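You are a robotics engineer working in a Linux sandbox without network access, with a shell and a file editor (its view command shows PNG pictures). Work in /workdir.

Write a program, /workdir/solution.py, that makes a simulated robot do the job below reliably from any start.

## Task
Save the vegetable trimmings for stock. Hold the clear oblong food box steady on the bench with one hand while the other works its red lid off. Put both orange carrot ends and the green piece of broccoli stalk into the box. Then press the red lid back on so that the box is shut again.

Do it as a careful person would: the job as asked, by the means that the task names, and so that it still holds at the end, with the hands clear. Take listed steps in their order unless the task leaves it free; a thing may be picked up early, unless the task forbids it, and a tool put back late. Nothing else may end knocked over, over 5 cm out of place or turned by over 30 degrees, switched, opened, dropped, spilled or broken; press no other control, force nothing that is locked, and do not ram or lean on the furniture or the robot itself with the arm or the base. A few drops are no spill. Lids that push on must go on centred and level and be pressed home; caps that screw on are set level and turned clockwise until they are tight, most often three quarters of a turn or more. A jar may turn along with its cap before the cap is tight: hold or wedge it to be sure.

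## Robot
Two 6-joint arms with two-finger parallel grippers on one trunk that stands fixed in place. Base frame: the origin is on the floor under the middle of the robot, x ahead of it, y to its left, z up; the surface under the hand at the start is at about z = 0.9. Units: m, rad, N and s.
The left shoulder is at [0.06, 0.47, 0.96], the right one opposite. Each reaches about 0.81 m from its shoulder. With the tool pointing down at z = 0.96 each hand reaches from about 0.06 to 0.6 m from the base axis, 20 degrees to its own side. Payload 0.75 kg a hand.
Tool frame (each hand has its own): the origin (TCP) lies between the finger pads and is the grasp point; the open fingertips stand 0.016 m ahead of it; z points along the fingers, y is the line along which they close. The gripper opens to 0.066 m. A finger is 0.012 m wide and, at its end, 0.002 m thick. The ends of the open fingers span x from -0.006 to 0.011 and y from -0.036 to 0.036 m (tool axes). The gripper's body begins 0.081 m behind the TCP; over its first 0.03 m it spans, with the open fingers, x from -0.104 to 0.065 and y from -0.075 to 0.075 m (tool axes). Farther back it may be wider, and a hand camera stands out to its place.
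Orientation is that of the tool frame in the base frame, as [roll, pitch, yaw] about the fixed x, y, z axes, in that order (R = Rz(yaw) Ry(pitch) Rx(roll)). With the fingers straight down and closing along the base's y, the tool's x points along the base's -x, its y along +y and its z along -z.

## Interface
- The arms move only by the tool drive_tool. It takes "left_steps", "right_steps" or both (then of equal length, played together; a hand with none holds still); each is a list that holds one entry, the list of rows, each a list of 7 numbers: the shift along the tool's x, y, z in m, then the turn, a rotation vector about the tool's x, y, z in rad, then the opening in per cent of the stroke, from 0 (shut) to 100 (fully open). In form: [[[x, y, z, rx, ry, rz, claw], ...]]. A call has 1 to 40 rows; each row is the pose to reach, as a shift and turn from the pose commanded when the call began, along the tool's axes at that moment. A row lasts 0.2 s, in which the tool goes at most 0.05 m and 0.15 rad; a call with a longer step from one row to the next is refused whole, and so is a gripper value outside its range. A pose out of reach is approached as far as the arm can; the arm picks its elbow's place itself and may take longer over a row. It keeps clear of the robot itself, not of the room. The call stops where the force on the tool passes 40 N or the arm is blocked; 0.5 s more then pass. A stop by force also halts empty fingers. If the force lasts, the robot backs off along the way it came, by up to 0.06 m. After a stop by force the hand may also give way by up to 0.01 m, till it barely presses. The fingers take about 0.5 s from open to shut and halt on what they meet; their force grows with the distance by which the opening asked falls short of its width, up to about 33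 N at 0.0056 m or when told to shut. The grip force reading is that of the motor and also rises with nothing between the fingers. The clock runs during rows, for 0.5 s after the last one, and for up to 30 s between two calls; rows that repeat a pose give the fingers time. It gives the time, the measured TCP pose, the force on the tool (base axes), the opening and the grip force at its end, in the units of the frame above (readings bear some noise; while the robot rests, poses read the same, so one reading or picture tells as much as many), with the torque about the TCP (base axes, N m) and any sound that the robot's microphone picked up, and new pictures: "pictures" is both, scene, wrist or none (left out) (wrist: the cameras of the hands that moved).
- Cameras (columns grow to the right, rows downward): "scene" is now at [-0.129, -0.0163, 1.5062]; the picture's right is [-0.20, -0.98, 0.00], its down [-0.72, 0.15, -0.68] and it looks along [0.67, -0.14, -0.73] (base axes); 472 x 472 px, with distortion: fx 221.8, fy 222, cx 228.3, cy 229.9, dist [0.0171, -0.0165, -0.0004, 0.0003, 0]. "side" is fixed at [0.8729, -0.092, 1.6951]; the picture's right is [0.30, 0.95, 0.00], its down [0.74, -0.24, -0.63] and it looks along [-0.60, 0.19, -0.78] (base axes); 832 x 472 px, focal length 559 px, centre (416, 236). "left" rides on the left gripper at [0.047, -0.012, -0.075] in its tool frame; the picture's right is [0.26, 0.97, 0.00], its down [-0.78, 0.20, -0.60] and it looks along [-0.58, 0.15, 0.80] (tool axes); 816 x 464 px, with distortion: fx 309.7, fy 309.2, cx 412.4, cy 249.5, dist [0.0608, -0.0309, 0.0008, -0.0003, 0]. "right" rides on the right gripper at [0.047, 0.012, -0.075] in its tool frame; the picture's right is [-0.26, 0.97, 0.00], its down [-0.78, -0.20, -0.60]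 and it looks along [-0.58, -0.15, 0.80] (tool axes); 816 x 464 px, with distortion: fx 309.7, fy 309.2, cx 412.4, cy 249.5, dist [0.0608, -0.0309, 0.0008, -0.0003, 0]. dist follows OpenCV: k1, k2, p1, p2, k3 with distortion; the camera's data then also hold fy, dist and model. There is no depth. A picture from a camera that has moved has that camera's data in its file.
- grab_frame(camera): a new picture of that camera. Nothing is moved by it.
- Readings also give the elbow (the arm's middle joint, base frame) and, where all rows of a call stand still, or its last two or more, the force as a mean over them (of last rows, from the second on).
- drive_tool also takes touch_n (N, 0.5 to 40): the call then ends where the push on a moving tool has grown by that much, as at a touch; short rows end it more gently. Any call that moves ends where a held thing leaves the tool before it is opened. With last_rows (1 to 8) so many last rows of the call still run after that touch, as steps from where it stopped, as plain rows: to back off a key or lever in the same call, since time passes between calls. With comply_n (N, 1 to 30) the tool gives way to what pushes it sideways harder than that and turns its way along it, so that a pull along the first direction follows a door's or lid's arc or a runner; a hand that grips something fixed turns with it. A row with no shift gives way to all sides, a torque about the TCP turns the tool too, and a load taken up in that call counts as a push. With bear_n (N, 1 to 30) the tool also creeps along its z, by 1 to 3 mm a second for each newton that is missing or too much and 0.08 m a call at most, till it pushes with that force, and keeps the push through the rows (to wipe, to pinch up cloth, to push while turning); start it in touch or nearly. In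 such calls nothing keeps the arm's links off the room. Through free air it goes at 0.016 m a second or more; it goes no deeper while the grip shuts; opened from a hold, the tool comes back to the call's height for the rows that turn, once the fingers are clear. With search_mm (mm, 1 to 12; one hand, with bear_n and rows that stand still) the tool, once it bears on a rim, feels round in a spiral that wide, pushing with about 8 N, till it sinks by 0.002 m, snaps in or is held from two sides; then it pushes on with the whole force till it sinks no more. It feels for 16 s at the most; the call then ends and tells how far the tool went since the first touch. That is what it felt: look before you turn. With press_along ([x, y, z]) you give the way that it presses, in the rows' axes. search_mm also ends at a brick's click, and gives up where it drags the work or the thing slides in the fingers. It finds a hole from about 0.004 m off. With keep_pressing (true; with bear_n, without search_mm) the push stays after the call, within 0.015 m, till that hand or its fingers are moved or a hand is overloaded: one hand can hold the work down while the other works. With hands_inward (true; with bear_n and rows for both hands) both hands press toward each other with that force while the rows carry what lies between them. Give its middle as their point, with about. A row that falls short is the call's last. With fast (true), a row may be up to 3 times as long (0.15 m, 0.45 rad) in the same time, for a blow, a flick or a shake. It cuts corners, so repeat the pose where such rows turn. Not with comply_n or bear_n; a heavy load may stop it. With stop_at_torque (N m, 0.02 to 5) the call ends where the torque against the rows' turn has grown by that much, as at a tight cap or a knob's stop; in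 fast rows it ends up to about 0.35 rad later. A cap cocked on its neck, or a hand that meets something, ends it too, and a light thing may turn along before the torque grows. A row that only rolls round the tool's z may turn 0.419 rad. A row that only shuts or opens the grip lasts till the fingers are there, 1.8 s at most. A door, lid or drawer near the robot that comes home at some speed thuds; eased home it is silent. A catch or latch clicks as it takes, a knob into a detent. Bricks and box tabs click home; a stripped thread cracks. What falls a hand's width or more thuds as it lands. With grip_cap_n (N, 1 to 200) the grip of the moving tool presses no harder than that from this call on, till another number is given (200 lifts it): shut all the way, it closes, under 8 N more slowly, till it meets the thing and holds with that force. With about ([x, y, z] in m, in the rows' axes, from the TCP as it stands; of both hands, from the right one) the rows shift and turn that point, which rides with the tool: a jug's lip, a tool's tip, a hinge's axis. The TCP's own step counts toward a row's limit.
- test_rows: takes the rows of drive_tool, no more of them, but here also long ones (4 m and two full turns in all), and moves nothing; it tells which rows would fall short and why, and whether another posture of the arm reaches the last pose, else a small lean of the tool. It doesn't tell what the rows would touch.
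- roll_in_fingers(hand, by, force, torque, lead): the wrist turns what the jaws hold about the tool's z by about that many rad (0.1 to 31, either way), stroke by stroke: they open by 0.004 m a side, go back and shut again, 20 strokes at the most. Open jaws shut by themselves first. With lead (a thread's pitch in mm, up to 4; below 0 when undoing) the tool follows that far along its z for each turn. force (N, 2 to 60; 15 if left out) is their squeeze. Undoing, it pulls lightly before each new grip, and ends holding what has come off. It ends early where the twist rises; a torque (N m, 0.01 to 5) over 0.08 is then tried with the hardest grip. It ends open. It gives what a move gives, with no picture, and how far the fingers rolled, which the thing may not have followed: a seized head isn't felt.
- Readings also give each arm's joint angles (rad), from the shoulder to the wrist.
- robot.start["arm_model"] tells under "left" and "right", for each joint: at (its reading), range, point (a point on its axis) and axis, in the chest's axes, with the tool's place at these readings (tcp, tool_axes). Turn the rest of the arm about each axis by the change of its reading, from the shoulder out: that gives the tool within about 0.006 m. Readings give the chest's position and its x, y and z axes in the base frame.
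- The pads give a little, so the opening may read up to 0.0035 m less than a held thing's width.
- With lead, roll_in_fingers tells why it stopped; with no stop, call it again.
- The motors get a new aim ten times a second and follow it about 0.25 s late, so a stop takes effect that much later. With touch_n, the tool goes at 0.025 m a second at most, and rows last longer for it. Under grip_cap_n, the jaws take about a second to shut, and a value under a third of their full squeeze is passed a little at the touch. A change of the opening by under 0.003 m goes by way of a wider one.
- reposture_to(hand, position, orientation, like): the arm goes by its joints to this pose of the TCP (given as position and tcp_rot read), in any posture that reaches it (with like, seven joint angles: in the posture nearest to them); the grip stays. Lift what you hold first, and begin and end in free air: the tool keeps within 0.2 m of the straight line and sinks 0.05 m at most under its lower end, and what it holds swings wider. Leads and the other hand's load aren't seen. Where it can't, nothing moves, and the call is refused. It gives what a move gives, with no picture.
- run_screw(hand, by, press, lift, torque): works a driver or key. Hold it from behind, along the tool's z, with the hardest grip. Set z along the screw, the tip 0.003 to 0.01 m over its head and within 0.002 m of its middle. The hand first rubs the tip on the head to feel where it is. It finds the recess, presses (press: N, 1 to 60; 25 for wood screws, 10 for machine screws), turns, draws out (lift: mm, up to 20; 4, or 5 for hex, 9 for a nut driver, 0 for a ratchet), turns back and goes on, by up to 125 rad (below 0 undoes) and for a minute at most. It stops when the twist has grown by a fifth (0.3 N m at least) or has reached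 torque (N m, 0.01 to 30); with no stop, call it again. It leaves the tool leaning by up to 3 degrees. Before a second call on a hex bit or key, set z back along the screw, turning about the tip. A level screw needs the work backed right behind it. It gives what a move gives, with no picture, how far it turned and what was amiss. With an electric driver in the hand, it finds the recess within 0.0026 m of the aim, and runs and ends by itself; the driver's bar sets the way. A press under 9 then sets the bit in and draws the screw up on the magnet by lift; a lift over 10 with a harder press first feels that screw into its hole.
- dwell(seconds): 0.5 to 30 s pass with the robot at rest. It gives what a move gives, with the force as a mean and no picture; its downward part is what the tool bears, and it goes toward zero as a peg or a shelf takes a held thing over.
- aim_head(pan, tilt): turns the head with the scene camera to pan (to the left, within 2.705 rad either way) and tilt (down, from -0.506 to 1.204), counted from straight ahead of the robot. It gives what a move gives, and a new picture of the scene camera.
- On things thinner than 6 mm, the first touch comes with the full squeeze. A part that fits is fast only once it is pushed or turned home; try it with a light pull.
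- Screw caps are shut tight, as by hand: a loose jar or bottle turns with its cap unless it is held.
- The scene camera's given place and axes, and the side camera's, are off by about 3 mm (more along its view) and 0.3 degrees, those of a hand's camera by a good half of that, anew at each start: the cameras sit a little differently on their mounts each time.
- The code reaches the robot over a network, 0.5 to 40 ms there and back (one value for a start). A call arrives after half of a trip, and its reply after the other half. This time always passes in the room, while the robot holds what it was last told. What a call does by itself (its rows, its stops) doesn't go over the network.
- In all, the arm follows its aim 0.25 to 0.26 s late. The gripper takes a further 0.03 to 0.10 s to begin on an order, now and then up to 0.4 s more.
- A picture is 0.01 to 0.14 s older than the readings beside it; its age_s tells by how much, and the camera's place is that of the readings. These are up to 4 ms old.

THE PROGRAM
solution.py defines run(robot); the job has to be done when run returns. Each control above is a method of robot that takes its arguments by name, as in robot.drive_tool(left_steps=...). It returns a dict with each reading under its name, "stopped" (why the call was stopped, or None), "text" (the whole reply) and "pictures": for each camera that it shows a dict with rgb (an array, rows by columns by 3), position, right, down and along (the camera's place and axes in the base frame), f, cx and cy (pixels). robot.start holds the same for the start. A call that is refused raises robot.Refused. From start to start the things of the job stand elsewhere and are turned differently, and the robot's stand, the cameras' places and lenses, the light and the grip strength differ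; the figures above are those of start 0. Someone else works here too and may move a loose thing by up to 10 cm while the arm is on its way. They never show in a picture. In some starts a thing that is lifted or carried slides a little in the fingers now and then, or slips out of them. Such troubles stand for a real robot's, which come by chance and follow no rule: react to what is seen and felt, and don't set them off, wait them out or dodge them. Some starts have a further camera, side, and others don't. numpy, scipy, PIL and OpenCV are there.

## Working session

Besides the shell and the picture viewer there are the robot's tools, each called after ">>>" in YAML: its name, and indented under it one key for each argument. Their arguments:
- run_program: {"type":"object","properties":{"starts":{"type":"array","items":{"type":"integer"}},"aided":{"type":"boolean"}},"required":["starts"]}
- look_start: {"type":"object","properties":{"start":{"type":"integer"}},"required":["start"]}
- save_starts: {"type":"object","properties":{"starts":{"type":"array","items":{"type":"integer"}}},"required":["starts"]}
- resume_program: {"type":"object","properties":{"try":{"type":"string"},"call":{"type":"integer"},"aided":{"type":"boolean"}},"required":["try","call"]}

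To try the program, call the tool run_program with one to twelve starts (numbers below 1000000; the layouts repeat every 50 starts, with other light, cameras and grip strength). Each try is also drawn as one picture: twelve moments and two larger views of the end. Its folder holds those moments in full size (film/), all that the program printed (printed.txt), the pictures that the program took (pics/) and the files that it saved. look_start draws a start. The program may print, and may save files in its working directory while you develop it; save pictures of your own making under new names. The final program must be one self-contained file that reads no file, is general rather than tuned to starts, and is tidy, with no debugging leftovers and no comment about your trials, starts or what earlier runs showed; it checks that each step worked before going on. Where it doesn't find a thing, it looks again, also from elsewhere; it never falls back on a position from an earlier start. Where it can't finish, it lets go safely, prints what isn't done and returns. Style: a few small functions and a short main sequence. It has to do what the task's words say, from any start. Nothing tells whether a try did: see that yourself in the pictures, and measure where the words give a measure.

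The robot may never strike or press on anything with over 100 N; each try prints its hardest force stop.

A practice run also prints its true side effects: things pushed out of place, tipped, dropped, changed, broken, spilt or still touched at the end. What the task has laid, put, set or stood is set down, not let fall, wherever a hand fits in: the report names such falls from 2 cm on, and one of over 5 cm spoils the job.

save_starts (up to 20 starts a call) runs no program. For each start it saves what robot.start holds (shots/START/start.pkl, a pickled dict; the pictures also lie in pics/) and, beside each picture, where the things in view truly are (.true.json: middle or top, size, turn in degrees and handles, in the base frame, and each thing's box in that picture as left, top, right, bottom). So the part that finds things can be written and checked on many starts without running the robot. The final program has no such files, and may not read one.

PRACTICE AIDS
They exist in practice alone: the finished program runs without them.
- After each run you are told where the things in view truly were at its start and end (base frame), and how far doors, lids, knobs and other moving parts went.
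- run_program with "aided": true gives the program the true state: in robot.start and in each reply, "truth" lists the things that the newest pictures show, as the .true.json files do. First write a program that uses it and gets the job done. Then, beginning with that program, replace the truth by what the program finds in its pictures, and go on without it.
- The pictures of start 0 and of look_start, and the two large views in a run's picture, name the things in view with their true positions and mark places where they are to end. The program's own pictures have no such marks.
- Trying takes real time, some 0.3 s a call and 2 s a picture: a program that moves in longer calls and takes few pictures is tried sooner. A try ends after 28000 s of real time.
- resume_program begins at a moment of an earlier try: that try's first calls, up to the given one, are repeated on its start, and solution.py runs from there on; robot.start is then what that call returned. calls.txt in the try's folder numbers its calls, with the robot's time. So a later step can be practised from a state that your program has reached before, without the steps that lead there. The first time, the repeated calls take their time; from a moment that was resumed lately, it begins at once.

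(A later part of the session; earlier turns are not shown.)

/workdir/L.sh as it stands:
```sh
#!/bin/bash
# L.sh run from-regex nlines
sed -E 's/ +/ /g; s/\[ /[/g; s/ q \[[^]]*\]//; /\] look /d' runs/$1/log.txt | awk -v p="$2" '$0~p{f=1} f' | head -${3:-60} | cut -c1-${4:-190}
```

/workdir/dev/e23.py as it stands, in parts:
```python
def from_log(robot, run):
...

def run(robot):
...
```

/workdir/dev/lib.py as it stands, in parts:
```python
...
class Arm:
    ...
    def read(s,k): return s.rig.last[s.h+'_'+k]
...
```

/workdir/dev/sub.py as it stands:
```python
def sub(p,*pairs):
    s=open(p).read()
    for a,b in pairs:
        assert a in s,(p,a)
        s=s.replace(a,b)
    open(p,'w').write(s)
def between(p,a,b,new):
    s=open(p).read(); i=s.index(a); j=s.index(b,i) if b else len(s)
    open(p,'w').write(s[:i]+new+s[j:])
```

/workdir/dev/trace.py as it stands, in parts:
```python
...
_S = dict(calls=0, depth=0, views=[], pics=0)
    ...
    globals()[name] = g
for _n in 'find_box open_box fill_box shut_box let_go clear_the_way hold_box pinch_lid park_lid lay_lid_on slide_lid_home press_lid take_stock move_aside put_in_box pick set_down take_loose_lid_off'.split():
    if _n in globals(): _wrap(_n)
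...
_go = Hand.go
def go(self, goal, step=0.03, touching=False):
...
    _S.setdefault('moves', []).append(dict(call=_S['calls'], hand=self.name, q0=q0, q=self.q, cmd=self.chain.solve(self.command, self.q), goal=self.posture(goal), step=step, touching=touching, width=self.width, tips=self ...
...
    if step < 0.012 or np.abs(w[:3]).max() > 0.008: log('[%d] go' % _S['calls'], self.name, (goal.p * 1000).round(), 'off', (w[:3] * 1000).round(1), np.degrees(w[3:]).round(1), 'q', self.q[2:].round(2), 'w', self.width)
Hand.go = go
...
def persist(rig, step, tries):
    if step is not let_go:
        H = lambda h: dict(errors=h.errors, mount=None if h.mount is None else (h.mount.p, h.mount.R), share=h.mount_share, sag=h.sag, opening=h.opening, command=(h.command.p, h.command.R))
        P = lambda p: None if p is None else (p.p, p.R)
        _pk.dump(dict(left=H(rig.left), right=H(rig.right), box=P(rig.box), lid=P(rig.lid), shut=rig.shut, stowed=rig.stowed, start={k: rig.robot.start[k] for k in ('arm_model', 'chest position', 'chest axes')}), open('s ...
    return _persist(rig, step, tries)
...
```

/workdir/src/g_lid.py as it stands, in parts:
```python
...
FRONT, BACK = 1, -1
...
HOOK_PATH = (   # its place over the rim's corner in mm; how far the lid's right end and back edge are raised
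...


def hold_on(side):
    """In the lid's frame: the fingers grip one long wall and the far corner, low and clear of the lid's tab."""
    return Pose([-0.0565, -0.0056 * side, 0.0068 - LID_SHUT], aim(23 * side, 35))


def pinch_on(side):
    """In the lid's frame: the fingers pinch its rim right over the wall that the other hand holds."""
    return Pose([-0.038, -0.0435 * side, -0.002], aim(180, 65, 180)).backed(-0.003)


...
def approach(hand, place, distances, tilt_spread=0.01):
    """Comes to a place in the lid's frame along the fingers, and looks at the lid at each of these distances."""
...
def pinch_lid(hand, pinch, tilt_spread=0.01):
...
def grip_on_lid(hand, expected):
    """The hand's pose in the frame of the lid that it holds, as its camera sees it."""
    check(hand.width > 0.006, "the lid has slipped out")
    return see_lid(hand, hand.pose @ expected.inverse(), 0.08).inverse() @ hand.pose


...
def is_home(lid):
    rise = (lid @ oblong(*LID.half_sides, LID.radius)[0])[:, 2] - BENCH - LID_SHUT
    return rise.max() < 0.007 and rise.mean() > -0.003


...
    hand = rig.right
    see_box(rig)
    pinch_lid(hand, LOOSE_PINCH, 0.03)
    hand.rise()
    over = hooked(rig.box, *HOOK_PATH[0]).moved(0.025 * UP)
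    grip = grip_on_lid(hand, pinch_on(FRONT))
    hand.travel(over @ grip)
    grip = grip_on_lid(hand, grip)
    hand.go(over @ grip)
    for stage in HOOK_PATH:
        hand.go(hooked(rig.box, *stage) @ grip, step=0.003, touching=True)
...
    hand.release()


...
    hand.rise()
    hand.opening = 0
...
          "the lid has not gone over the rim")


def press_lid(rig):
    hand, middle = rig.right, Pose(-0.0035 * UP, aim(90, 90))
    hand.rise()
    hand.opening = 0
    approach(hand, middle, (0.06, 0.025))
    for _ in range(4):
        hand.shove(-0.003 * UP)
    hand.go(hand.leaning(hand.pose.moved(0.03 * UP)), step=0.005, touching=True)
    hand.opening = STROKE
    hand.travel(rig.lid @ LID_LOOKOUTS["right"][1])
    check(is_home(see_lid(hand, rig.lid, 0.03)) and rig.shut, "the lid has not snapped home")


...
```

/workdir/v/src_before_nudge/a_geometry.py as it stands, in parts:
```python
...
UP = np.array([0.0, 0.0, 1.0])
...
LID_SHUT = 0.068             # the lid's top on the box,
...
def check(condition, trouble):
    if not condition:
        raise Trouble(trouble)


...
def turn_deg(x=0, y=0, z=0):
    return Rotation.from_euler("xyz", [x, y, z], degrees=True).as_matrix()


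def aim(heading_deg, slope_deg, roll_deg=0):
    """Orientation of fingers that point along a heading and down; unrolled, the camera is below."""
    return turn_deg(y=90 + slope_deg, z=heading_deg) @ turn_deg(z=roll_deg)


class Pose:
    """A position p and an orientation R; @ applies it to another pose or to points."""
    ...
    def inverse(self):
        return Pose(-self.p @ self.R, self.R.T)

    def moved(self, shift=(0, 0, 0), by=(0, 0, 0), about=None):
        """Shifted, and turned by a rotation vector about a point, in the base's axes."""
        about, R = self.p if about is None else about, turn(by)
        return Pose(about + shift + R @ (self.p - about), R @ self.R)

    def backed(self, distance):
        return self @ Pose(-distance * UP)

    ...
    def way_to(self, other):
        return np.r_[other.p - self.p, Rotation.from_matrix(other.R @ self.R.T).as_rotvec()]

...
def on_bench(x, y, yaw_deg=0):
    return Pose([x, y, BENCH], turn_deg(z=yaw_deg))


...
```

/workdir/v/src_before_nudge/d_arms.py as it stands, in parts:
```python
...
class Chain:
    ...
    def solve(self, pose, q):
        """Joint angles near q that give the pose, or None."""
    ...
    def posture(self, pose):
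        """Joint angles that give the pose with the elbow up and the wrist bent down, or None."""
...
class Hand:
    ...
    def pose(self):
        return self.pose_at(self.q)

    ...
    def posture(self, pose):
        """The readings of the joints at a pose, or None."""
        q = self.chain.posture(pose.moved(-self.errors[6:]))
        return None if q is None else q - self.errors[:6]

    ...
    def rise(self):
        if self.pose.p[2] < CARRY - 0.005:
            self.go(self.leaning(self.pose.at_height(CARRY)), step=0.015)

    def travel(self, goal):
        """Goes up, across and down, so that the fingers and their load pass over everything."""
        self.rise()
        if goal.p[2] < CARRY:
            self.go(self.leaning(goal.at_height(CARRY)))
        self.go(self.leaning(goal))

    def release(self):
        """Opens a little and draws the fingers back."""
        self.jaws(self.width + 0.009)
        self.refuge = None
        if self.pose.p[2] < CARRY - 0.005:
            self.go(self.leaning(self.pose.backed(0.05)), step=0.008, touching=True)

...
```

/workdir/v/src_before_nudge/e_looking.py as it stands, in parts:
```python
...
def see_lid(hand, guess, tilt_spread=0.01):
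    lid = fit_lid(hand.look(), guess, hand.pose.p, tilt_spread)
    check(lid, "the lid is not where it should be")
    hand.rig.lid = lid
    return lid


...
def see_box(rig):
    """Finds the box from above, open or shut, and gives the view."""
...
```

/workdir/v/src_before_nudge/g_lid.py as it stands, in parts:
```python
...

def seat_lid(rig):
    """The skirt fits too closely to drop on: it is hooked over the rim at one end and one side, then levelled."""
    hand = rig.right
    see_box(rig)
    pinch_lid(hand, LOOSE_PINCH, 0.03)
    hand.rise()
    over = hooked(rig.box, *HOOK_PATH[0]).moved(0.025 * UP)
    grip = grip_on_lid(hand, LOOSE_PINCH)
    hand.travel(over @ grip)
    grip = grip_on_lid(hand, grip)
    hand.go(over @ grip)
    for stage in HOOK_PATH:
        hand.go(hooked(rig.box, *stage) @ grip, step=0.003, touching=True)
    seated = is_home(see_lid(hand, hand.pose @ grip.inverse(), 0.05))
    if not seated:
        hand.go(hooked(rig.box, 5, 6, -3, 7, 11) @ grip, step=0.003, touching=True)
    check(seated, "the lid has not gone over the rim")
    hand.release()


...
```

View /workdir/v/a.png

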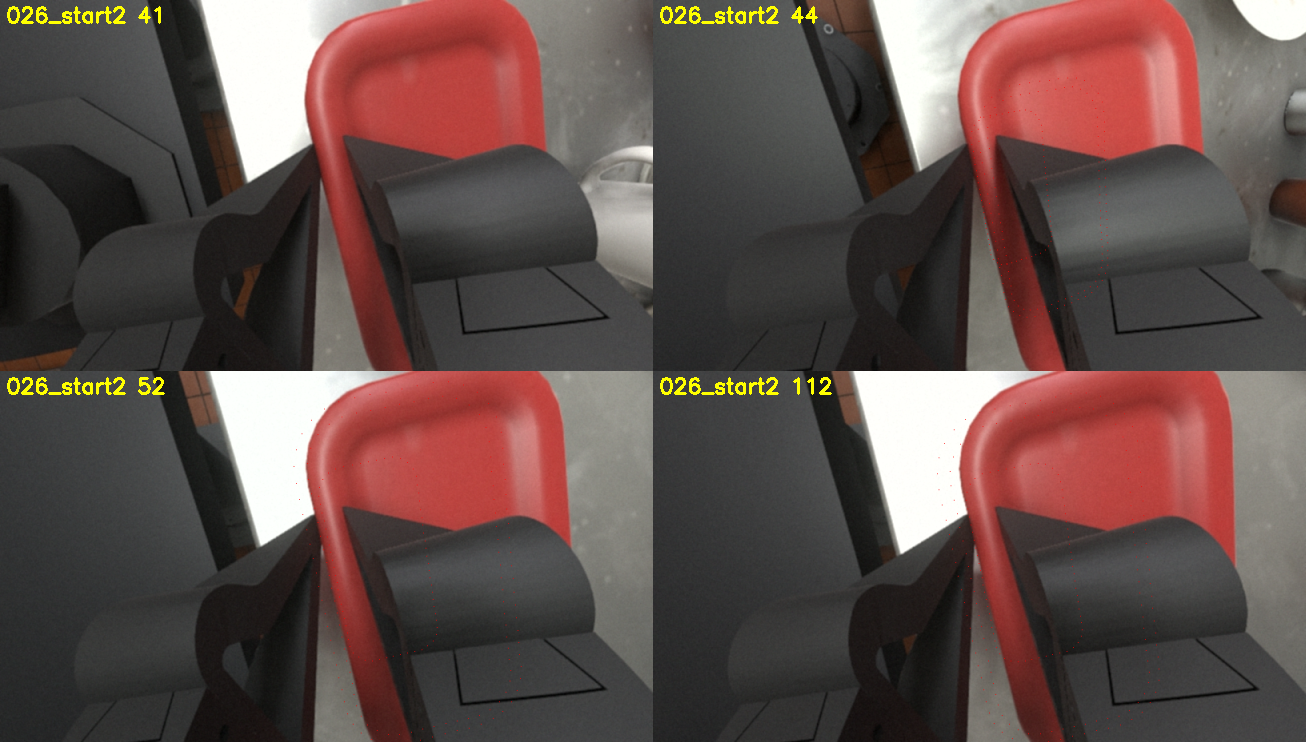

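```bash
cd /workdir && cp -r src v/src_before_nudge && python3 - <<'E'
exec(open('dev/sub.py').read())
p='src/g_lid.py'
between(p,'HOOK = np','def hold_on','''HOOK = np.array([-0.083, -0.047, -0.017])     # the corner of the lid's skirt that goes over the rim first
HOOK_PATH = (   # its place over the rim's corner in mm; how far the lid's right end and back edge are raised
    (-7, -7, -6, 7, 11), (6, -7, -6, 7, 11), (8, -7, -6, 0, 11), (8, -6, -10, 0, 7))
# A loose lid stands on its tabs and tips under the inner finger, so the outer one is held lower.
LOOSE_PINCH = Pose([-0.039, -0.0445, -0.006], turn_deg(x=15) @ aim(180, 65, 180))


''')
between(p,'def seat_lid','def press_lid','''def lay_lid_on(rig):
    """The skirt fits too closely to drop on. The left tab is hooked over the rim and the lid laid down a little short."""
    hand = rig.right
    see_box(rig)
    pinch_lid(hand, LOOSE_PINCH, 0.03)
    hand.rise()
    over = hooked(rig.box, *HOOK_PATH[0]).moved(0.025 * UP)
    grip = grip_on_lid(hand, pinch_on(FRONT))
    hand.travel(over @ grip)
    grip = grip_on_lid(hand, grip)
    hand.go(over @ grip)
    for stage in HOOK_PATH:
        hand.go(hooked(rig.box, *stage) @ grip, step=0.003, touching=True)
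    rig.lid = hand.pose @ grip.inverse()
    hand.release()


def slide_lid_home(rig):
    """Pushes the skirt against the front of the rim, where lid and box come into line and the lid drops."""
    hand, behind = rig.right, Pose([0, -0.063, -0.011], aim(90, 70))
    hand.rise()
    hand.opening = 0
    approach(hand, behind, (0.08, 0.03), 0.05)
    way = 0.024 * rig.box.R[:, 1]
    hand.go(hand.pose.moved(way), step=0.003, touching=True)
    hand.go(hand.pose.moved(-0.3 * way).backed(0.06), step=0.008)
    check(is_home(see_lid(hand, on_bench(*(rig.lid.p + 0.6 * way)[:2], rig.lid.yaw_deg).moved(LID_SHUT * UP), 0.05)),
          "the lid has not gone over the rim")


''')
sub(p,('        seat_lid(rig)\n','        lay_lid_on(rig)\n        slide_lid_home(rig)\n'))
sub('dev/trace.py',('park_lid seat_lid','park_lid lay_lid_on slide_lid_home'),
("""def go(self, goal, step=0.03, touching=False):
    _go(self, goal, step, touching); w = goal.way_to(self.pose)
""","""def go(self, goal, step=0.03, touching=False):
    q0 = self.q; _go(self, goal, step, touching); w = goal.way_to(self.pose)
    _S.setdefault('moves', []).append(dict(call=_S['calls'], hand=self.name, q0=q0, q=self.q, cmd=self.chain.solve(self.command, self.q), goal=self.posture(goal), step=step, touching=touching, width=self.width, tips=self.pose.p, sag=self.sag))
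    _pk.dump(_S['moves'], open('moves.pkl', 'wb'))
"""))
open('dev/e23.py','w').write(open('dev/e22.py').read().split('def run(robot)')[0]+'''
def run(robot):
    k=int(open('/workdir/dev/count.txt').read()); open('/workdir/dev/count.txt','w').write(str(k+1))
    rig=from_log(robot,open('/workdir/dev/cur.txt').read().strip()); rng=np.random.default_rng(k)
    e=np.r_[rng.choice([-1,1],3)*[0.003,0.003,0.002],0,0,rng.choice([-1,1])*np.radians(2.5)]*(k%4>0)
    global LOOSE_PINCH, hooked
    dz=[0,0.002,-0.002][k%3]; LOOSE_PINCH=LOOSE_PINCH.moved(dz*UP); h0=hooked
    hooked=lambda box,*a: h0(box.moved(e[:3],e[3:]),*a)
    print(k,'dz',dz,'err',(e[:3]*1000).round(),np.degrees(e[5]).round(1))
    print(persist(rig,shut_box,2)); persist(rig,let_go,3)
''')
E
echo 0 > dev/count.txt; echo 024_start2 > dev/cur.txt; ./build.sh dev/trace.py dev/e23.py
```

```text
(no output)
```

>>> resume_program:
  try: "024_start2"
  call: 146
  aided: true

```text
start 2: the program ran to its end; ended at 307 s after 52 calls; force stops 0; side effects: none; picture: runs/027_start2/film.png
truly, at the start (base frame, m): food box middle [0.31, -0.251, 0.93], turned -90.0 degrees; carrot end middle [0.444, -0.256, 0.908], turned 0.0 degrees; broccoli stalk middle [0.266, -0.058, 0.909], turned -110.0 degrees; carrot end middle [0.507, -0.222, 0.908], turned -153.0 degrees; lid middle [0.31, -0.251, 0.959], turned -90.0 degrees; coffee mug middle [0.53, -0.541, 0.947], turned 110.0 degrees; worn scouring pad middle [0.55, 0.4, 0.905]; saucepan lid middle [0.682, -0.562, 1.015], turned 115.0 degrees; saucepan middle [0.647, -0.487, 0.949], turned 115.0 degrees; sponge middle [0.535, 0.189, 0.916]
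truly, at the end (base frame, m): food box middle [0.321, -0.26, 0.93], turned -91.0 degrees; carrot end middle [0.32, -0.224, 0.912], turned -21.0 degrees; broccoli stalk middle [0.318, -0.259, 0.913], turned 179.0 degrees; carrot end middle [0.318, -0.298, 0.912], turned -174.0 degrees; lid middle [0.321, -0.26, 0.959], turned -91.0 degrees; coffee mug middle [0.53, -0.541, 0.947], turned 110.0 degrees; worn scouring pad middle [0.55, 0.4, 0.905]; saucepan lid middle [0.682, -0.562, 1.015], turned 115.0 degrees; sponge middle [0.535, 0.189, 0.916]; saucepan middle [0.647, -0.487, 0.949], turned 115.0 degrees
truly, parts that move: dial turns from 0 (shut) to 355 (open) degrees: 0 at the start, 0 to 0 on the way, 0 at the end
0 dz 0 err [0. 0. 0.] -0.0
True
```

```bash
cd /workdir && ./L.sh 027_start2 'pinch_lid' 150 200
```

```text
 > pinch_lid right, [-39. -44.5 -6. ] y-173.1 t28.9, 0.03
 = fit_lid [324.4 -484.8 928.8] y-87.6 t1.2 
 [10] go right [270. -465. 959.] off [1.6 0.2 0.4] [0.1 -0.1 0.3] w 0.03
 = fit_lid [324.1 -484.4 928.8] y-87.7 t0.9 
 [12] go right [274. -455. 938.] off [-0.5 -1. 0.2] [0.2 -0. 0. ] w 0.03
 = fit_lid [324. -484.3 929.1] y-87.7 t1.1 
 [14] go right [278. -447. 922.] off [1.5 0.6 0.5] [-0.2 -0.4 0.1] w 0.0298
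 [15] jaws right 0 {'force': 5, 'rows': 8} -> 0.0199 5.3
 [16] jaws right 0 {} -> 0.011 32.9
 [18] TRUE foo [313 -255 930] y-91 t0 | car [311 -219 912] y-20 t0 | bro [310 -254 913] y179 t0 | car [310 -292 912] y-173 t0 | lid [328 -490 1005] y-88 t11
 = fit_lid [321.4 -485.1 1014.9] y-88.3 t12.3 
 = grip_on_lid [-38.7 -43.3 -1.4] y-178.2 t25.0 
 [21] TRUE foo [313 -255 930] y-91 t0 | car [311 -219 912] y-20 t0 | bro [310 -254 913] y179 t0 | car [310 -292 912] y-173 t0 | lid [302 -242 1009] y-91 t13
 = fit_lid [297. -235.5 1019.4] y-91.4 t13.2 
 = grip_on_lid [-38.8 -43.3 -1.4] y-178.2 t24.9 
 [23] go right [255. -198. 976.] off [0.6 -0.5 -0.2] [-0.2 -0.4 0.3] w 0.011
 [24] go right [255. -211. 976.] off [-0. -0.4 1.5] [0.1 -0.8 0.3] w 0.011
 [25] go right [255. -216. 971.] off [0.3 0. 2.7] [0.3 -0.9 0.1] w 0.011
 [26] go right [257. -216. 967.] off [-0.6 0. 0.1] [-0.1 -0.5 0.5] w 0.011
 [27] jaws right 0.02 {} -> 0.0199 0.1
 [28] go right [247. -236. 1012.] off [-1.9 -0.4 0.2] [0.2 -0.5 0.5] w 0.0199
 > slide_lid_home 
 [30] TRUE foo [313 -261 930] y-91 t0 | car [311 -225 912] y-20 t0 | bro [310 -260 913] y179 t0 | car [310 -299 912] y-173 t0 | lid [304 -261 965] y-91 t10
 = fit_lid [297.5 -254.9 973.9] y-91.2 t7.9 
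 [31] go right [223. -253. 981.] off [0.5 -0.3 -0.4] [-0.8 -0.2 0.2] w 0.0
 = fit_lid [297.2 -254.9 975. ] y-91.7 t8.9 
 [33] go right [237. -253. 954.] off [0.7 0.9 -0.1] [0.1 0.3 0.1] w 0.0
 [34] go right [261. -253. 954.] off [0.1 -0.5 -1.5] [-0.1 0.2 -0.1] w 0.0
 [35] go right [226. -252. 1006.] off [0.3 -1.4 -0.6] [0.2 0.1 0.1] w 0.0
 [36] TRUE foo [320 -261 930] y-91 t0 | car [318 -225 912] y-21 t0 | bro [317 -260 913] y179 t0 | car [317 -299 912] y-174 t0 | lid [320 -261 961] y-91 t0
 = fit_lid [316.1 -254.8 970.5] y-92.2 t0.3 
 = is_home 
 > press_lid 
 = fit_lid [315.9 -255.2 970.5] y-91.8 t0.4 
 [39] go right [316. -255. 992.] off [1.5 0.4 1.7] [0.3 0.2 -0.3] w 0.0
 = fit_lid [316.3 -255.2 970.7] y-91.9 t0.4 
 [41] go right [316. -255. 967.] off [0.2 -0.8 0.1] [-0.7 -0.2 0.2] w 0.0
 [42] ** ['heard: snap']
 [42] shove [316.9 -255.4 966. ] y178.3 t0.2 [1.7, 0.8, 13.6] 0.0659
 [43] shove [317.1 -255.3 965.8] y178.3 t0.4 [4.1, 4.0, 19.8] 0.0659
 [44] shove [317.4 -255.3 965.7] y178.3 t0.8 [2.4, 2.1, 23.7] 0.0659
 [45] shove [317.7 -255. 965.6] y178.3 t1.2 [2.1, 1.1, 28.8] 0.0659
 [46] go right [318. -255. 996.] off [-1.5 0. -1.1] [0. 0.4 0. ] w 0.0
 [49] TRUE foo [321 -260 930] y-91 t0 | car [320 -224 912] y-21 t0 | bro [318 -259 913] y179 t0 | car [318 -298 912] y-174 t0 | lid [321 -260 959] y-91 t0
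 = fit_lid [317.1 -253.9 969.3] y-91.7 t0.6 
 = is_home 
> let_go 
 [50] jaws right 0.0749 {} -> 0.0659 0.1
 [52] jaws left 0.0749 {} -> 0.0659 0.1
```

>>> resume_program:
  try: "024_start2"
  call: 146
  aided: true

```text
start 2: the program ran to its end; ended at 304 s after 52 calls; force stops 0; side effects: none; picture: runs/028_start2/film.png
truly, at the start (base frame, m): food box middle [0.31, -0.251, 0.93], turned -90.0 degrees; carrot end middle [0.444, -0.256, 0.908], turned 0.0 degrees; broccoli stalk middle [0.266, -0.058, 0.909], turned -110.0 degrees; carrot end middle [0.507, -0.222, 0.908], turned -153.0 degrees; lid middle [0.31, -0.251, 0.959], turned -90.0 degrees; coffee mug middle [0.53, -0.541, 0.947], turned 110.0 degrees; worn scouring pad middle [0.55, 0.4, 0.905]; saucepan lid middle [0.682, -0.562, 1.015], turned 115.0 degrees; saucepan middle [0.647, -0.487, 0.949], turned 115.0 degrees; sponge middle [0.535, 0.189, 0.916]
truly, at the end (base frame, m): food box middle [0.318, -0.258, 0.93], turned -89.0 degrees; carrot end middle [0.315, -0.222, 0.912], turned -19.0 degrees; broccoli stalk middle [0.315, -0.257, 0.913], turned -179.0 degrees; carrot end middle [0.316, -0.295, 0.912], turned -172.0 degrees; lid middle [0.318, -0.258, 0.959], turned -89.0 degrees; coffee mug middle [0.53, -0.541, 0.947], turned 110.0 degrees; worn scouring pad middle [0.55, 0.4, 0.905]; saucepan lid middle [0.682, -0.562, 1.015], turned 115.0 degrees; sponge middle [0.535, 0.189, 0.916]; saucepan middle [0.647, -0.487, 0.949], turned 115.0 degrees
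truly, parts that move: dial turns from 0 (shut) to 355 (open) degrees: 0 at the start, 0 to 0 on the way, 0 at the end
1 dz 0.002 err [-3.  3.  2.] 2.5
True
```

>>> resume_program:
  try: "024_start2"
  call: 146
  aided: true

```text
start 2: the program ran to its end; ended at 308 s after 52 calls; force stops 0; side effects: none; picture: runs/029_start2/film.png
truly, at the start (base frame, m): food box middle [0.31, -0.251, 0.93], turned -90.0 degrees; carrot end middle [0.444, -0.256, 0.908], turned 0.0 degrees; broccoli stalk middle [0.266, -0.058, 0.909], turned -110.0 degrees; carrot end middle [0.507, -0.222, 0.908], turned -153.0 degrees; lid middle [0.31, -0.251, 0.959], turned -90.0 degrees; coffee mug middle [0.53, -0.541, 0.947], turned 110.0 degrees; worn scouring pad middle [0.55, 0.4, 0.905]; saucepan lid middle [0.682, -0.562, 1.015], turned 115.0 degrees; saucepan middle [0.647, -0.487, 0.949], turned 115.0 degrees; sponge middle [0.535, 0.189, 0.916]
truly, at the end (base frame, m): food box middle [0.326, -0.265, 0.93], turned -95.0 degrees; carrot end middle [0.325, -0.228, 0.912], turned -24.0 degrees; broccoli stalk middle [0.323, -0.264, 0.913], turned 175.0 degrees; carrot end middle [0.321, -0.302, 0.912], turned -177.0 degrees; lid middle [0.326, -0.265, 0.959], turned -95.0 degrees; coffee mug middle [0.53, -0.541, 0.947], turned 110.0 degrees; worn scouring pad middle [0.55, 0.4, 0.905]; saucepan lid middle [0.682, -0.562, 1.015], turned 115.0 degrees; sponge middle [0.535, 0.189, 0.916]; saucepan middle [0.647, -0.487, 0.949], turned 115.0 degrees
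truly, parts that move: dial turns from 0 (shut) to 355 (open) degrees: 0 at the start, 0 to 0 on the way, 0 at the end
2 dz -0.002 err [ 3. -3. -2.] -2.5
True
```

>>> resume_program:
  try: "024_start2"
  call: 146
  aided: true

```text
start 2: the program ran to its end; ended at 308 s after 52 calls; force stops 0; side effects: none; picture: runs/030_start2/film.png
truly, at the start (base frame, m): food box middle [0.31, -0.251, 0.93], turned -90.0 degrees; carrot end middle [0.444, -0.256, 0.908], turned 0.0 degrees; broccoli stalk middle [0.266, -0.058, 0.909], turned -110.0 degrees; carrot end middle [0.507, -0.222, 0.908], turned -153.0 degrees; lid middle [0.31, -0.251, 0.959], turned -90.0 degrees; coffee mug middle [0.53, -0.541, 0.947], turned 110.0 degrees; worn scouring pad middle [0.55, 0.4, 0.905]; saucepan lid middle [0.682, -0.562, 1.015], turned 115.0 degrees; saucepan middle [0.647, -0.487, 0.949], turned 115.0 degrees; sponge middle [0.535, 0.189, 0.916]
truly, at the end (base frame, m): food box middle [0.326, -0.264, 0.93], turned -94.0 degrees; carrot end middle [0.326, -0.228, 0.912], turned -23.0 degrees; broccoli stalk middle [0.323, -0.263, 0.913], turned 176.0 degrees; carrot end middle [0.322, -0.301, 0.912], turned -176.0 degrees; lid middle [0.326, -0.264, 0.959], turned -94.0 degrees; coffee mug middle [0.53, -0.541, 0.947], turned 110.0 degrees; worn scouring pad middle [0.55, 0.4, 0.905]; saucepan lid middle [0.682, -0.562, 1.015], turned 115.0 degrees; sponge middle [0.535, 0.189, 0.916]; saucepan middle [0.647, -0.487, 0.949], turned 115.0 degrees
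truly, parts that move: dial turns from 0 (shut) to 355 (open) degrees: 0 at the start, 0 to 0 on the way, 0 at the end
3 dz 0 err [ 3. -3. -2.] -2.5
True
```

```bash
cd /workdir && for r in 028 029 030; do echo == $r; ./L.sh ${r}_start2 'jaws right' 24 200 | grep -v "fit_lid" | sed -E 's/\| (car|bro) [^|]*//g'; done; echo 024_start4 > dev/cur.txt; echo 5 > dev/count.txt
```

```text
== 028
 [15] jaws right 0 {'force': 5, 'rows': 8} -> 0.0122 2.8
 [16] jaws right 0 {} -> 0.011 31.5
 [18] TRUE foo [313 -255 930] y-91 t0 | lid [327 -490 1004] y-88 t11
 = grip_on_lid [-39.5 -43.3 -1.3] y-178.3 t25.6 
 [21] TRUE foo [313 -255 930] y-91 t0 | lid [299 -240 1012] y-89 t13
 = grip_on_lid [-39.5 -43.3 -1.3] y-178.2 t25.6 
 [23] go right [250. -197. 978.] off [1.6 -0.4 -0.5] [-0.5 -0.3 -0.1] w 0.011
 [24] go right [250. -210. 978.] off [1. 0.6 1.8] [0.1 -0.4 -0. ] w 0.011
 [25] go right [250. -215. 973.] off [0.9 0.7 2.4] [0.1 -0.5 -0. ] w 0.011
 [26] go right [252. -215. 969.] off [0.3 0.7 -0.3] [0.1 -0.4 0.5] w 0.011
 [27] jaws right 0.02 {} -> 0.0201 0.0
 [28] go right [244. -236. 1012.] off [-0.9 -0. 0. ] [0.2 -0.4 0.3] w 0.0201
 > slide_lid_home 
 [30] TRUE foo [313 -259 930] y-90 t0 | lid [301 -259 965] y-88 t11
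 [31] go right [220. -254. 981.] off [0.2 0.6 -1.2] [-0.7 0. 0.2] w 0.0
 [33] go right [234. -254. 954.] off [0.3 0.3 -0.1] [-0.2 -0.1 -0. ] w 0.0
 [34] go right [259. -254. 954.] off [-0.4 -0.9 -1. ] [0. 0.2 -0.2] w 0.0
 [35] go right [223. -255. 1006.] off [-0.4 -1.3 -0.2] [0.6 -0.3 0.2] w 0.0
 [36] TRUE foo [317 -259 930] y-89 t0 | lid [317 -259 961] y-89 t0
== 029
 [15] jaws right 0 {'force': 5, 'rows': 8} -> 0.0199 5.8
 [16] jaws right 0 {} -> 0.011 32.9
 [18] TRUE foo [313 -255 930] y-91 t0 | lid [329 -486 1005] y-86 t11
 = grip_on_lid [-37.9 -43.3 -1.5] y-178.7 t25.6 
 [21] TRUE foo [313 -255 930] y-91 t0 | lid [306 -245 1007] y-93 t13
 = grip_on_lid [-37.9 -43.3 -1.6] y-178.6 t25.6 
 [23] go right [261. -201. 974.] off [1. 0.8 0.3] [-0. -0. 0.] w 0.011
 [24] go right [260. -214. 974.] off [0.6 0.3 2.9] [0.6 -0.2 -0.2] w 0.011
 [25] go right [259. -218. 969.] off [0.8 0.8 3.2] [0.4 -0.5 -0.4] w 0.011
 [26] go right [262. -218. 965.] off [0.7 1.9 2.6] [0.5 -0.5 0.1] w 0.011
 [27] jaws right 0.02 {} -> 0.0199 0.1
 [28] go right [252. -237. 1011.] off [-0.9 0. 1.1] [0.6 -0.5 -0.1] w 0.0199
 > slide_lid_home 
 [30] TRUE foo [316 -265 930] y-94 t0 | lid [310 -265 965] y-95 t10
 [31] go right [229. -252. 981.] off [0.1 0.2 1.8] [-0.1 -0.1 0. ] w 0.0
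 [33] go right [243. -253. 955.] off [0.7 -0.1 0.5] [0.4 -0.1 0.2] w 0.0
 [34] go right [268. -253. 956.] off [-0.6 -1.1 -1.5] [0.1 0. -0.3] w 0.0
 [35] go right [232. -253. 1007.] off [0.1 -1.7 -1. ] [0.5 0.1 0.2] w 0.0
 [36] TRUE foo [325 -266 930] y-95 t0 | lid [326 -266 961] y-95 t0
== 030
 [15] jaws right 0 {'force': 5, 'rows': 8} -> 0.0198 4.6
 [16] jaws right 0 {} -> 0.0108 32.9
 [18] TRUE foo [313 -255 930] y-91 t0 | lid [329 -488 1006] y-87 t14
 = grip_on_lid [-38.9 -43.3 -1.3] y-178.9 t24.9 
 [21] TRUE foo [313 -255 930] y-91 t0 | lid [307 -247 1007] y-94 t14
 = grip_on_lid [-38.7 -43.3 -0.9] y-179.0 t25.1 
 [23] go right [261. -200. 975.] off [1.5 0.1 0.7] [-0.2 0.2 -0.1] w 0.0106
 [24] go right [260. -213. 975.] off [0.3 1.1 2.5] [0.2 -0.3 -0.1] w 0.0106
 [25] go right [260. -217. 970.] off [-0.7 1.5 2.9] [0.2 -0.3 0.3] w 0.0106
 [26] go right [262. -217. 965.] off [-0.5 2.5 2.6] [0.4 -0.6 0.3] w 0.0106
 [27] jaws right 0.0196 {} -> 0.0196 0.0
 [28] go right [253. -236. 1012.] off [-1.8 0.3 0.9] [0.2 -0.3 0.3] w 0.0198
 > slide_lid_home 
 [30] TRUE foo [315 -264 930] y-93 t0 | lid [310 -264 966] y-94 t10
 [31] go right [229. -252. 981.] off [0.2 1. -0.6] [-0.4 -0.2 0.1] w 0.0
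 [33] go right [243. -253. 955.] off [0.6 -0.3 -0.2] [0.2 0.3 -0.5] w 0.0
 [34] go right [268. -253. 955.] off [-0.4 -0.9 -1.4] [0.1 0.5 -0.7] w 0.0
 [35] go right [232. -252. 1007.] off [-0.6 -1.8 -0.2] [0.3 0.1 -0.1] w 0.0
 [36] TRUE foo [325 -265 930] y-94 t0 | lid [326 -265 961] y-94 t0
```

>>> resume_program:
  try: "024_start4"
  call: 174
  aided: true

```text
start 4: the program ran to its end; ended at 360 s after 52 calls; force stops 0; side effects: none; picture: runs/031_start4/film.png
truly, at the start (base frame, m): food box middle [0.36, -0.124, 0.93], turned -90.0 degrees; carrot end middle [0.574, -0.11, 0.908], turned 153.0 degrees; broccoli stalk middle [0.499, 0.1, 0.909], turned -18.0 degrees; carrot end middle [0.421, 0.086, 0.908], turned -92.0 degrees; lid middle [0.36, -0.124, 0.959], turned -90.0 degrees; sponge middle [0.585, 0.316, 0.916]
truly, at the end (base frame, m): food box middle [0.363, -0.133, 0.93], turned -88.0 degrees; carrot end middle [0.353, -0.093, 0.912], turned 115.0 degrees; broccoli stalk middle [0.352, -0.122, 0.921], turned -86.0 degrees; carrot end middle [0.364, -0.169, 0.912], turned 53.0 degrees; coffee mug middle [0.58, -0.414, 0.947], turned 110.0 degrees; lid middle [0.363, -0.133, 0.959], turned -88.0 degrees; worn scouring pad middle [0.6, 0.5, 0.905]; sponge middle [0.585, 0.316, 0.916]
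truly, parts that move: dial turns from 0 (shut) to 355 (open) degrees: 0 at the start, 0 to 0 on the way, 0 at the end; top drawer slides from 0 (shut) to 420 (open) mm: 0 at the start, 0 to 0 on the way, 0 at the end; left cupboard door turns from 0 (shut) to 95 (open) degrees: 0 at the start, 0 to 0 on the way, 0 at the end; middle drawer slides from 0 (shut) to 420 (open) mm: 0 at the start, 0 to 0 on the way, 0 at the end
5 dz -0.002 err [ 3.  3. -2.] 2.5
True
```

>>> resume_program:
  try: "024_start4"
  call: 174
  aided: true

```text
start 4: the program ran to its end; ended at 364 s after 52 calls; force stops 0; side effects: none; picture: runs/032_start4/film.png
truly, at the start (base frame, m): food box middle [0.36, -0.124, 0.93], turned -90.0 degrees; carrot end middle [0.574, -0.11, 0.908], turned 153.0 degrees; broccoli stalk middle [0.499, 0.1, 0.909], turned -18.0 degrees; carrot end middle [0.421, 0.086, 0.908], turned -92.0 degrees; lid middle [0.36, -0.124, 0.959], turned -90.0 degrees; sponge middle [0.585, 0.316, 0.916]
truly, at the end (base frame, m): food box middle [0.356, -0.134, 0.93], turned -89.0 degrees; carrot end middle [0.348, -0.095, 0.912], turned 114.0 degrees; broccoli stalk middle [0.346, -0.123, 0.921], turned -87.0 degrees; carrot end middle [0.357, -0.171, 0.912], turned 52.0 degrees; coffee mug middle [0.58, -0.414, 0.947], turned 110.0 degrees; lid middle [0.356, -0.134, 0.959], turned -89.0 degrees; worn scouring pad middle [0.6, 0.5, 0.905]; sponge middle [0.585, 0.316, 0.916]
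truly, parts that move: dial turns from 0 (shut) to 355 (open) degrees: 0 at the start, 0 to 0 on the way, 0 at the end; left cupboard door turns from 0 (shut) to 95 (open) degrees: 0 at the start, 0 to 0 on the way, 0 at the end
6 dz 0 err [-3.  3.  2.] -2.5
True
```

>>> resume_program:
  try: "024_start4"
  call: 174
  aided: true

```text
start 4: the program ran to its end; ended at 440 s after 101 calls; force stops 0; side effects: none; picture: runs/033_start4/film.png
truly, at the start (base frame, m): food box middle [0.36, -0.124, 0.93], turned -90.0 degrees; carrot end middle [0.574, -0.11, 0.908], turned 153.0 degrees; broccoli stalk middle [0.499, 0.1, 0.909], turned -18.0 degrees; carrot end middle [0.421, 0.086, 0.908], turned -92.0 degrees; lid middle [0.36, -0.124, 0.959], turned -90.0 degrees; sponge middle [0.585, 0.316, 0.916]
truly, at the end (base frame, m): food box middle [0.378, -0.136, 0.93], turned -85.0 degrees; carrot end middle [0.366, -0.097, 0.912], turned 118.0 degrees; broccoli stalk middle [0.366, -0.125, 0.921], turned -83.0 degrees; carrot end middle [0.382, -0.173, 0.912], turned 56.0 degrees; coffee mug middle [0.58, -0.414, 0.947], turned 110.0 degrees; lid middle [0.374, -0.138, 0.968], turned -82.0 degrees; worn scouring pad middle [0.6, 0.5, 0.905]; sponge middle [0.585, 0.316, 0.916]
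truly, parts that move: dial turns from 0 (shut) to 355 (open) degrees: 0 at the start, 0 to 0 on the way, 0 at the end; left cupboard door turns from 0 (shut) to 95 (open) degrees: 0 at the start, 0 to 0 on the way, 0 at the end
7 dz 0.002 err [3. 3. 2.] 2.5
shut_box: the lid has not gone over the rim
shut_box: the lid has not gone over the rim
False
```

```bash
cd /workdir; ./L.sh 033_start4 'fit_box' 110 200 | sed -E 's/\| (car|bro) [^|]*//g'
```

```text
 = fit_box [350.4 -132.7 899.5] y-90.0 t0.3 
 > pinch_lid right, [-39. -44.5 -4. ] y-173.1 t28.9, 0.03
 = fit_lid [373.8 -364.6 926.2] y-89.5 t1.0 
 [10] go right [320. -343. 958.] off [0.5 2. 0.4] [0.1 0.2 -0. ] w 0.0301
 = fit_lid [373.8 -364.3 927. ] y-89.3 t0.6 
 [12] go right [325. -334. 939.] off [0.3 -0.5 0.6] [0.3 0.1 0.4] w 0.0301
 = fit_lid [373.3 -364.9 927.4] y-89.1 t0.2 
 [14] go right [328. -327. 924.] off [0.2 1.2 -0.4] [0.2 0.1 0.3] w 0.0301
 [15] jaws right 0 {'force': 5, 'rows': 8} -> 0.0138 3.2
 [16] jaws right 0 {} -> 0.011 23.9
 [18] TRUE foo [352 -134 930] y-89 t0 | lid [373 -367 1006] y-89 t12
 = fit_lid [369.7 -367.6 1014.8] y-89.5 t12.5 
 = grip_on_lid [-40.6 -43.2 -1.3] y-178.8 t24.9 
 [21] TRUE foo [352 -134 930] y-89 t0 | lid [345 -118 1008] y-87 t13
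 = fit_lid [343.1 -117. 1017.7] y-87.5 t13.4 
 = grip_on_lid [-40.5 -43.3 -1.1] y-178.9 t25.1 
 [23] go right [298. -82. 978.] off [-0.3 0.6 0. ] [0.6 0.2 0. ] w 0.011
 [24] go right [299. -95. 978.] off [0.9 0.8 -0.1] [0.1 0.1 0.2] w 0.011
 [25] go right [299. -100. 973.] off [0.7 2.2 -0.4] [0.2 -0.1 -0. ] w 0.011
 [26] go right [301. -99. 969.] off [-0.5 1.4 1.3] [0.7 -0.3 0.2] w 0.0109
 [27] jaws right 0.0199 {} -> 0.0198 0.1
 [28] go right [294. -119. 1015.] off [-1.3 0.3 -0.9] [0.5 0.1 0.2] w 0.0198
 > slide_lid_home 
 [30] TRUE foo [353 -135 930] y-89 t0 | lid [346 -136 968] y-86 t11
 = fit_lid [345. -135.6 978. ] y-86.1 t10.1 
 [31] go right [270. -141. 982.] off [1. 0. -1.1] [-0.7 -0.1 -0.1] w 0.0
 = fit_lid [345. -136.5 977.4] y-86.3 t10.1 
 [33] go right [285. -139. 956.] off [0.3 -0.2 0.3] [0.2 0.2 0. ] w 0.0
 [34] go right [309. -140. 956.] off [-1.3 -1. -1.1] [-0.1 0.5 -0.1] w 0.0
 [35] go right [272. -145. 1007.] off [-0.7 -1.4 -0.9] [0.3 0. 0.4] w 0.0
 [36] TRUE foo [365 -134 930] y-88 t0 | lid [361 -135 967] y-85 t8
 = fit_lid [359.5 -135.2 977.9] y-85.9 t8.9 
 = is_home 
 !! TROUBLE the lid has not gone over the rim
> let_go 
 [37] jaws right 0.009 {} -> 0.008 0.0
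 [39] jaws left 0.0749 {} -> 0.0659 0.1
> shut_box 
 > take_loose_lid_off 
 = spot_lid [352.2 -130.3 986.8] y-89.3 t0.0 
 = fit_lid [360.7 -133.3 975.2] y-85.7 t7.4 
 = free_spot [380.5 -372.7 927. ] y-90.0 t0.0 
 > pinch_lid right, [-39. -44.5 -4. ] y-173.1 t28.9, 0.05
 = fit_lid [360.6 -133.5 976.1] y-85.6 t7.6 
 [47] go right [302. -117. 1001.] off [1.7 0.7 -1. ] [-0.4 0.1 -0.2] w 0.0306
 = fit_lid [360.8 -135. 976.1] y-85.4 t7.9 
 [49] go right [309. -108. 983.] off [-0.1 0.8 0.4] [0.1 0.1 0.1] w 0.0306
 = fit_lid [360.7 -135.1 976.3] y-85.5 t8.3 
 [51] go right [314. -99. 968.] off [0.9 -1. 0.4] [0.1 -0.2 -0.3] w 0.0306
 [52] jaws right 0 {'force': 5, 'rows': 8} -> 0.013 4.0
 [53] jaws right 0 {} -> 0.0122 24.2
 > park_lid right, [380.5 -372.7 927. ] y-90.0 t0.0, [-39. -44.5 -4. ] y-173.1 t28.9
 [54] go right [316. -98. 976.] off [-1. -0.3 -0.7] [0.1 0.1 0.4] w 0.0117
 [55] go right [315. -99. 989.] off [-0.7 -1.4 -3. ] [-0. -0.1 0. ] w 0.0117
 [56] go right [314. -100. 1006.] off [-1.1 -1.7 -1.6] [-0. -0. -0.1] w 0.0117
 [57] TRUE foo [365 -134 930] y-87 t0 | lid [359 -138 1004] y-85 t12
 = fit_lid [357.7 -138.6 1014.3] y-85.0 t12.4 
 = grip_on_lid [-40.2 -43.2 -2.5] y-175.3 t27.4 
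 [60] TRUE foo [365 -134 930] y-87 t0 | lid [384 -371 940] y-89 t0
 = fit_lid [382.1 -371.3 948.9] y-89.3 t0.9 
 = grip_on_lid [-40.4 -43.1 -2.2] y-175.8 t27.0 
 [61] go right [337. -332. 924.] off [1.3 1.7 1. ] [0. -0.4 -0. ] w 0.0115
 [62] jaws right 0.0205 {} -> 0.0205 0.0
 [63] go right [329. -351. 968.] off [-1.3 0.3 -1.1] [-0.5 -0.3 -0.5] w 0.0206
 > lay_lid_on 
 [66] TRUE foo [365 -134 930] y-87 t0 | lid [385 -371 918] y-90 t0
 = fit_box [362.7 -132.4 900.3] y-86.7 t0.3 
 > pinch_lid right, [-39. -44.5 -4. ] y-173.1 t28.9, 0.03
 = fit_lid [384.1 -371.6 925.6] y-90.4 t0.9 
 [70] go right [331. -349. 958.] off [1.6 1.6 0.6] [-0.1 -0.1 0.1] w 0.0296
 = fit_lid [384.5 -370.8 926.6] y-90.3 t0.7 
 [72] go right [336. -339. 939.] off [0.4 0.4 0.3] [0.2 0. -0.1] w 0.0296
 = fit_lid [383.9 -371.2 927.5] y-90.4 t0.4 
 [74] go right [340. -332. 924.] off [0.6 0.6 0. ] [0.1 -0.1 0.1] w 0.0296
 [75] jaws right 0 {'force': 5, 'rows': 8} -> 0.0122 3.8
 [76] jaws right 0 {} -> 0.0112 22.1
 [78] TRUE foo [365 -134 930] y-87 t0 | lid [385 -374 1006] y-91 t10
 = fit_lid [381.6 -374.3 1014.5] y-91.0 t10.8 
 = grip_on_lid [-39.9 -43.1 -1.2] y-178.6 t25.0 
 [81] TRUE foo [365 -134 930] y-87 t0 | lid [356 -118 1009] y-84 t13
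 = fit_lid [354.3 -117.2 1018.5] y-84.0 t13.4 
 = grip_on_lid [-39.8 -43.1 -0.9] y-178.6 t25.1 
 [83] go right [308. -86. 979.] off [1.4 -0. 1.4] [0.5 -0. -0. ] w 0.0112
 [84] go right [309. -99. 979.] off [0.5 0.7 0.7] [0.6 0. 0.1] w 0.0112
 [85] go right [310. -103. 974.] off [0.8 0.1 1.7] [-0.1 -0.2 -0.1] w 0.0112
 [86] go right [312. -103. 969.] off [0.2 -0.6 1.8] [0.6 -0.3 -0. ] w 0.0114
 [87] jaws right 0.0204 {} -> 0.0202 0.0
 [88] go right [306. -125. 1014.] off [-0.8 -0.1 0.7] [0.4 -0.4 0.1] w 0.0202
 > slide_lid_home 
 [90] TRUE foo [366 -138 930] y-87 t0 | lid [357 -139 968] y-83 t11
 = fit_lid [355.8 -139. 977.6] y-83.4 t10.7 
 [91] go right [281. -148. 981.] off [1. 0.1 -1.3] [-0.2 0.2 0.2] w 0.0
 = fit_lid [355.9 -139.4 977.2] y-83.6 t10.8 
 [93] go right [296. -145. 955.] off [0.8 -0.6 0.6] [-0.2 -0.5 -0. ] w 0.0
 [94] go right [321. -145. 955.] off [0.1 -1.1 -1.2] [-0.2 0.1 -0.3] w 0.0
 [95] go right [283. -151. 1006.] off [-0.1 -2.3 -0.9] [-0.1 -0.4 -0.1] w 0.0
 [96] TRUE foo [378 -136 930] y-85 t0 | lid [374 -138 968] y-82 t9
 = fit_lid [372.4 -138.1 977.4] y-81.8 t8.8 
 = is_home 
 !! TROUBLE the lid has not gone over the rim
> let_go 
 [97] jaws right 0.009 {} -> 0.008 0.0
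 [99] jaws left 0.0749 {} -> 0.0659 0.1
> let_go 
 [100] jaws right 0.0744 {} -> 0.0654 0.1
 [101] jaws left 0.0749 {} -> 0.0659 0.1
```

```bash
cd /workdir && for r in 031 032; do echo == $r; ./L.sh ${r}_start4 'jaws right' 25 200 | sed -E 's/\| (car|bro) [^|]*//g'; done
```

```text
== 031
 [15] jaws right 0 {'force': 5, 'rows': 8} -> 0.0117 3.4
 [16] jaws right 0 {} -> 0.0109 24.3
 [18] TRUE foo [352 -134 930] y-89 t0 | lid [372 -365 1012] y-89 t21
 = fit_lid [367.9 -366.3 1020.9] y-88.9 t19.5 
 = grip_on_lid [-39.3 -43.6 -2.3] y178.4 t24.8 
 [21] TRUE foo [352 -134 930] y-89 t0 | lid [344 -116 1004] y-87 t15
 = fit_lid [342.6 -115.3 1013.4] y-87.6 t14.2 
 = grip_on_lid [-38.8 -43.3 -0.7] y178.1 t25.2 
 [23] go right [298. -82. 975.] off [1.4 1.4 1.5] [0.2 -0. 0.2] w 0.0109
 [24] go right [299. -95. 975.] off [1.7 1.8 0.6] [0.2 0. 0.1] w 0.0109
 [25] go right [299. -99. 970.] off [2.2 2.7 1.1] [0.2 -0.1 -0.1] w 0.0109
 [26] go right [301. -99. 966.] off [1.2 2.6 3.7] [0.9 -0.4 0.2] w 0.0109
 [27] jaws right 0.0199 {} -> 0.0198 0.1
 [28] go right [301. -118. 1014.] off [-0.5 0.4 0.2] [0.4 -0.1 0.2] w 0.0198
 > slide_lid_home 
 [30] TRUE foo [353 -134 930] y-89 t0 | lid [347 -134 966] y-88 t10
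 = fit_lid [345.2 -133.4 975. ] y-87.1 t8.2 
 [31] go right [270. -137. 982.] off [0.8 0.2 0.1] [-0.1 -0.3 0.3] w 0.0
 = fit_lid [345.6 -134.2 974. ] y-87.4 t8.5 
 [33] go right [285. -137. 954.] off [0.5 0. 0.5] [-0. -0. -0.1] w 0.0
 [34] go right [309. -137. 954.] off [-1.3 -0.6 -1. ] [-0.3 0.4 -0.2] w 0.0
 [35] go right [273. -139. 1006.] off [-0.6 -0.7 -1. ] [-0.2 0.1 -0.1] w 0.0
 [36] TRUE foo [362 -133 930] y-88 t0 | lid [363 -133 961] y-88 t0
 = fit_lid [362.6 -133.1 970.3] y-88.3 t0.7 
 = is_home 
== 032
 [15] jaws right 0 {'force': 5, 'rows': 8} -> 0.019 3.9
 [16] jaws right 0 {} -> 0.0112 24.7
 [18] TRUE foo [352 -134 930] y-89 t0 | lid [374 -365 1006] y-89 t12
 = fit_lid [370.1 -365.8 1014.3] y-89.1 t12.5 
 = grip_on_lid [-39.8 -43.1 -1. ] y-179.4 t25.2 
 [21] TRUE foo [352 -134 930] y-89 t0 | lid [340 -116 1009] y-92 t13
 = fit_lid [338.2 -114.9 1018.5] y-93.0 t13.0 
 = grip_on_lid [-40. -43.2 -1.4] y-179.2 t25.3 
 [23] go right [297. -77. 978.] off [0.5 -0.3 0.1] [-0.2 -0.1 0.2] w 0.0112
 [24] go right [296. -90. 978.] off [0.5 0.1 0.3] [-0.3 -0. 0.3] w 0.0112
 [25] go right [296. -94. 973.] off [1.1 0.5 0.6] [-0.2 -0.1 0.1] w 0.011
 [26] go right [298. -94. 969.] off [-1.3 -0.1 -0.4] [0.1 -0.4 0.6] w 0.011
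 [27] jaws right 0.02 {} -> 0.0202 0.1
 [28] go right [288. -115. 1013.] off [-1.7 -1.3 -1.5] [0.1 -0.4 0.3] w 0.0202
 > slide_lid_home 
 [30] TRUE foo [352 -135 930] y-89 t0 | lid [339 -135 965] y-91 t11
 = fit_lid [337.3 -134.9 973.7] y-91.3 t10.2 
 [31] go right [262. -133. 978.] off [0.6 0.4 0.3] [-0.6 0.1 0.1] w 0.0
 = fit_lid [337. -135. 974.] y-91.4 t10.5 
 [33] go right [277. -133. 952.] off [1.1 -0.8 -0.1] [0.1 -0.2 -0.3] w 0.0
 [34] go right [302. -134. 952.] off [-0.4 -1.4 -0.6] [-0. 0. -0.1] w 0.0
 [35] go right [264. -135. 1003.] off [0.6 -1.3 -1.2] [0.1 -0. -0.2] w 0.0
 [36] TRUE foo [356 -135 930] y-89 t0 | lid [356 -135 961] y-89 t0
 = fit_lid [355.8 -134.5 970.7] y-90.5 t0.2 
 = is_home 
```

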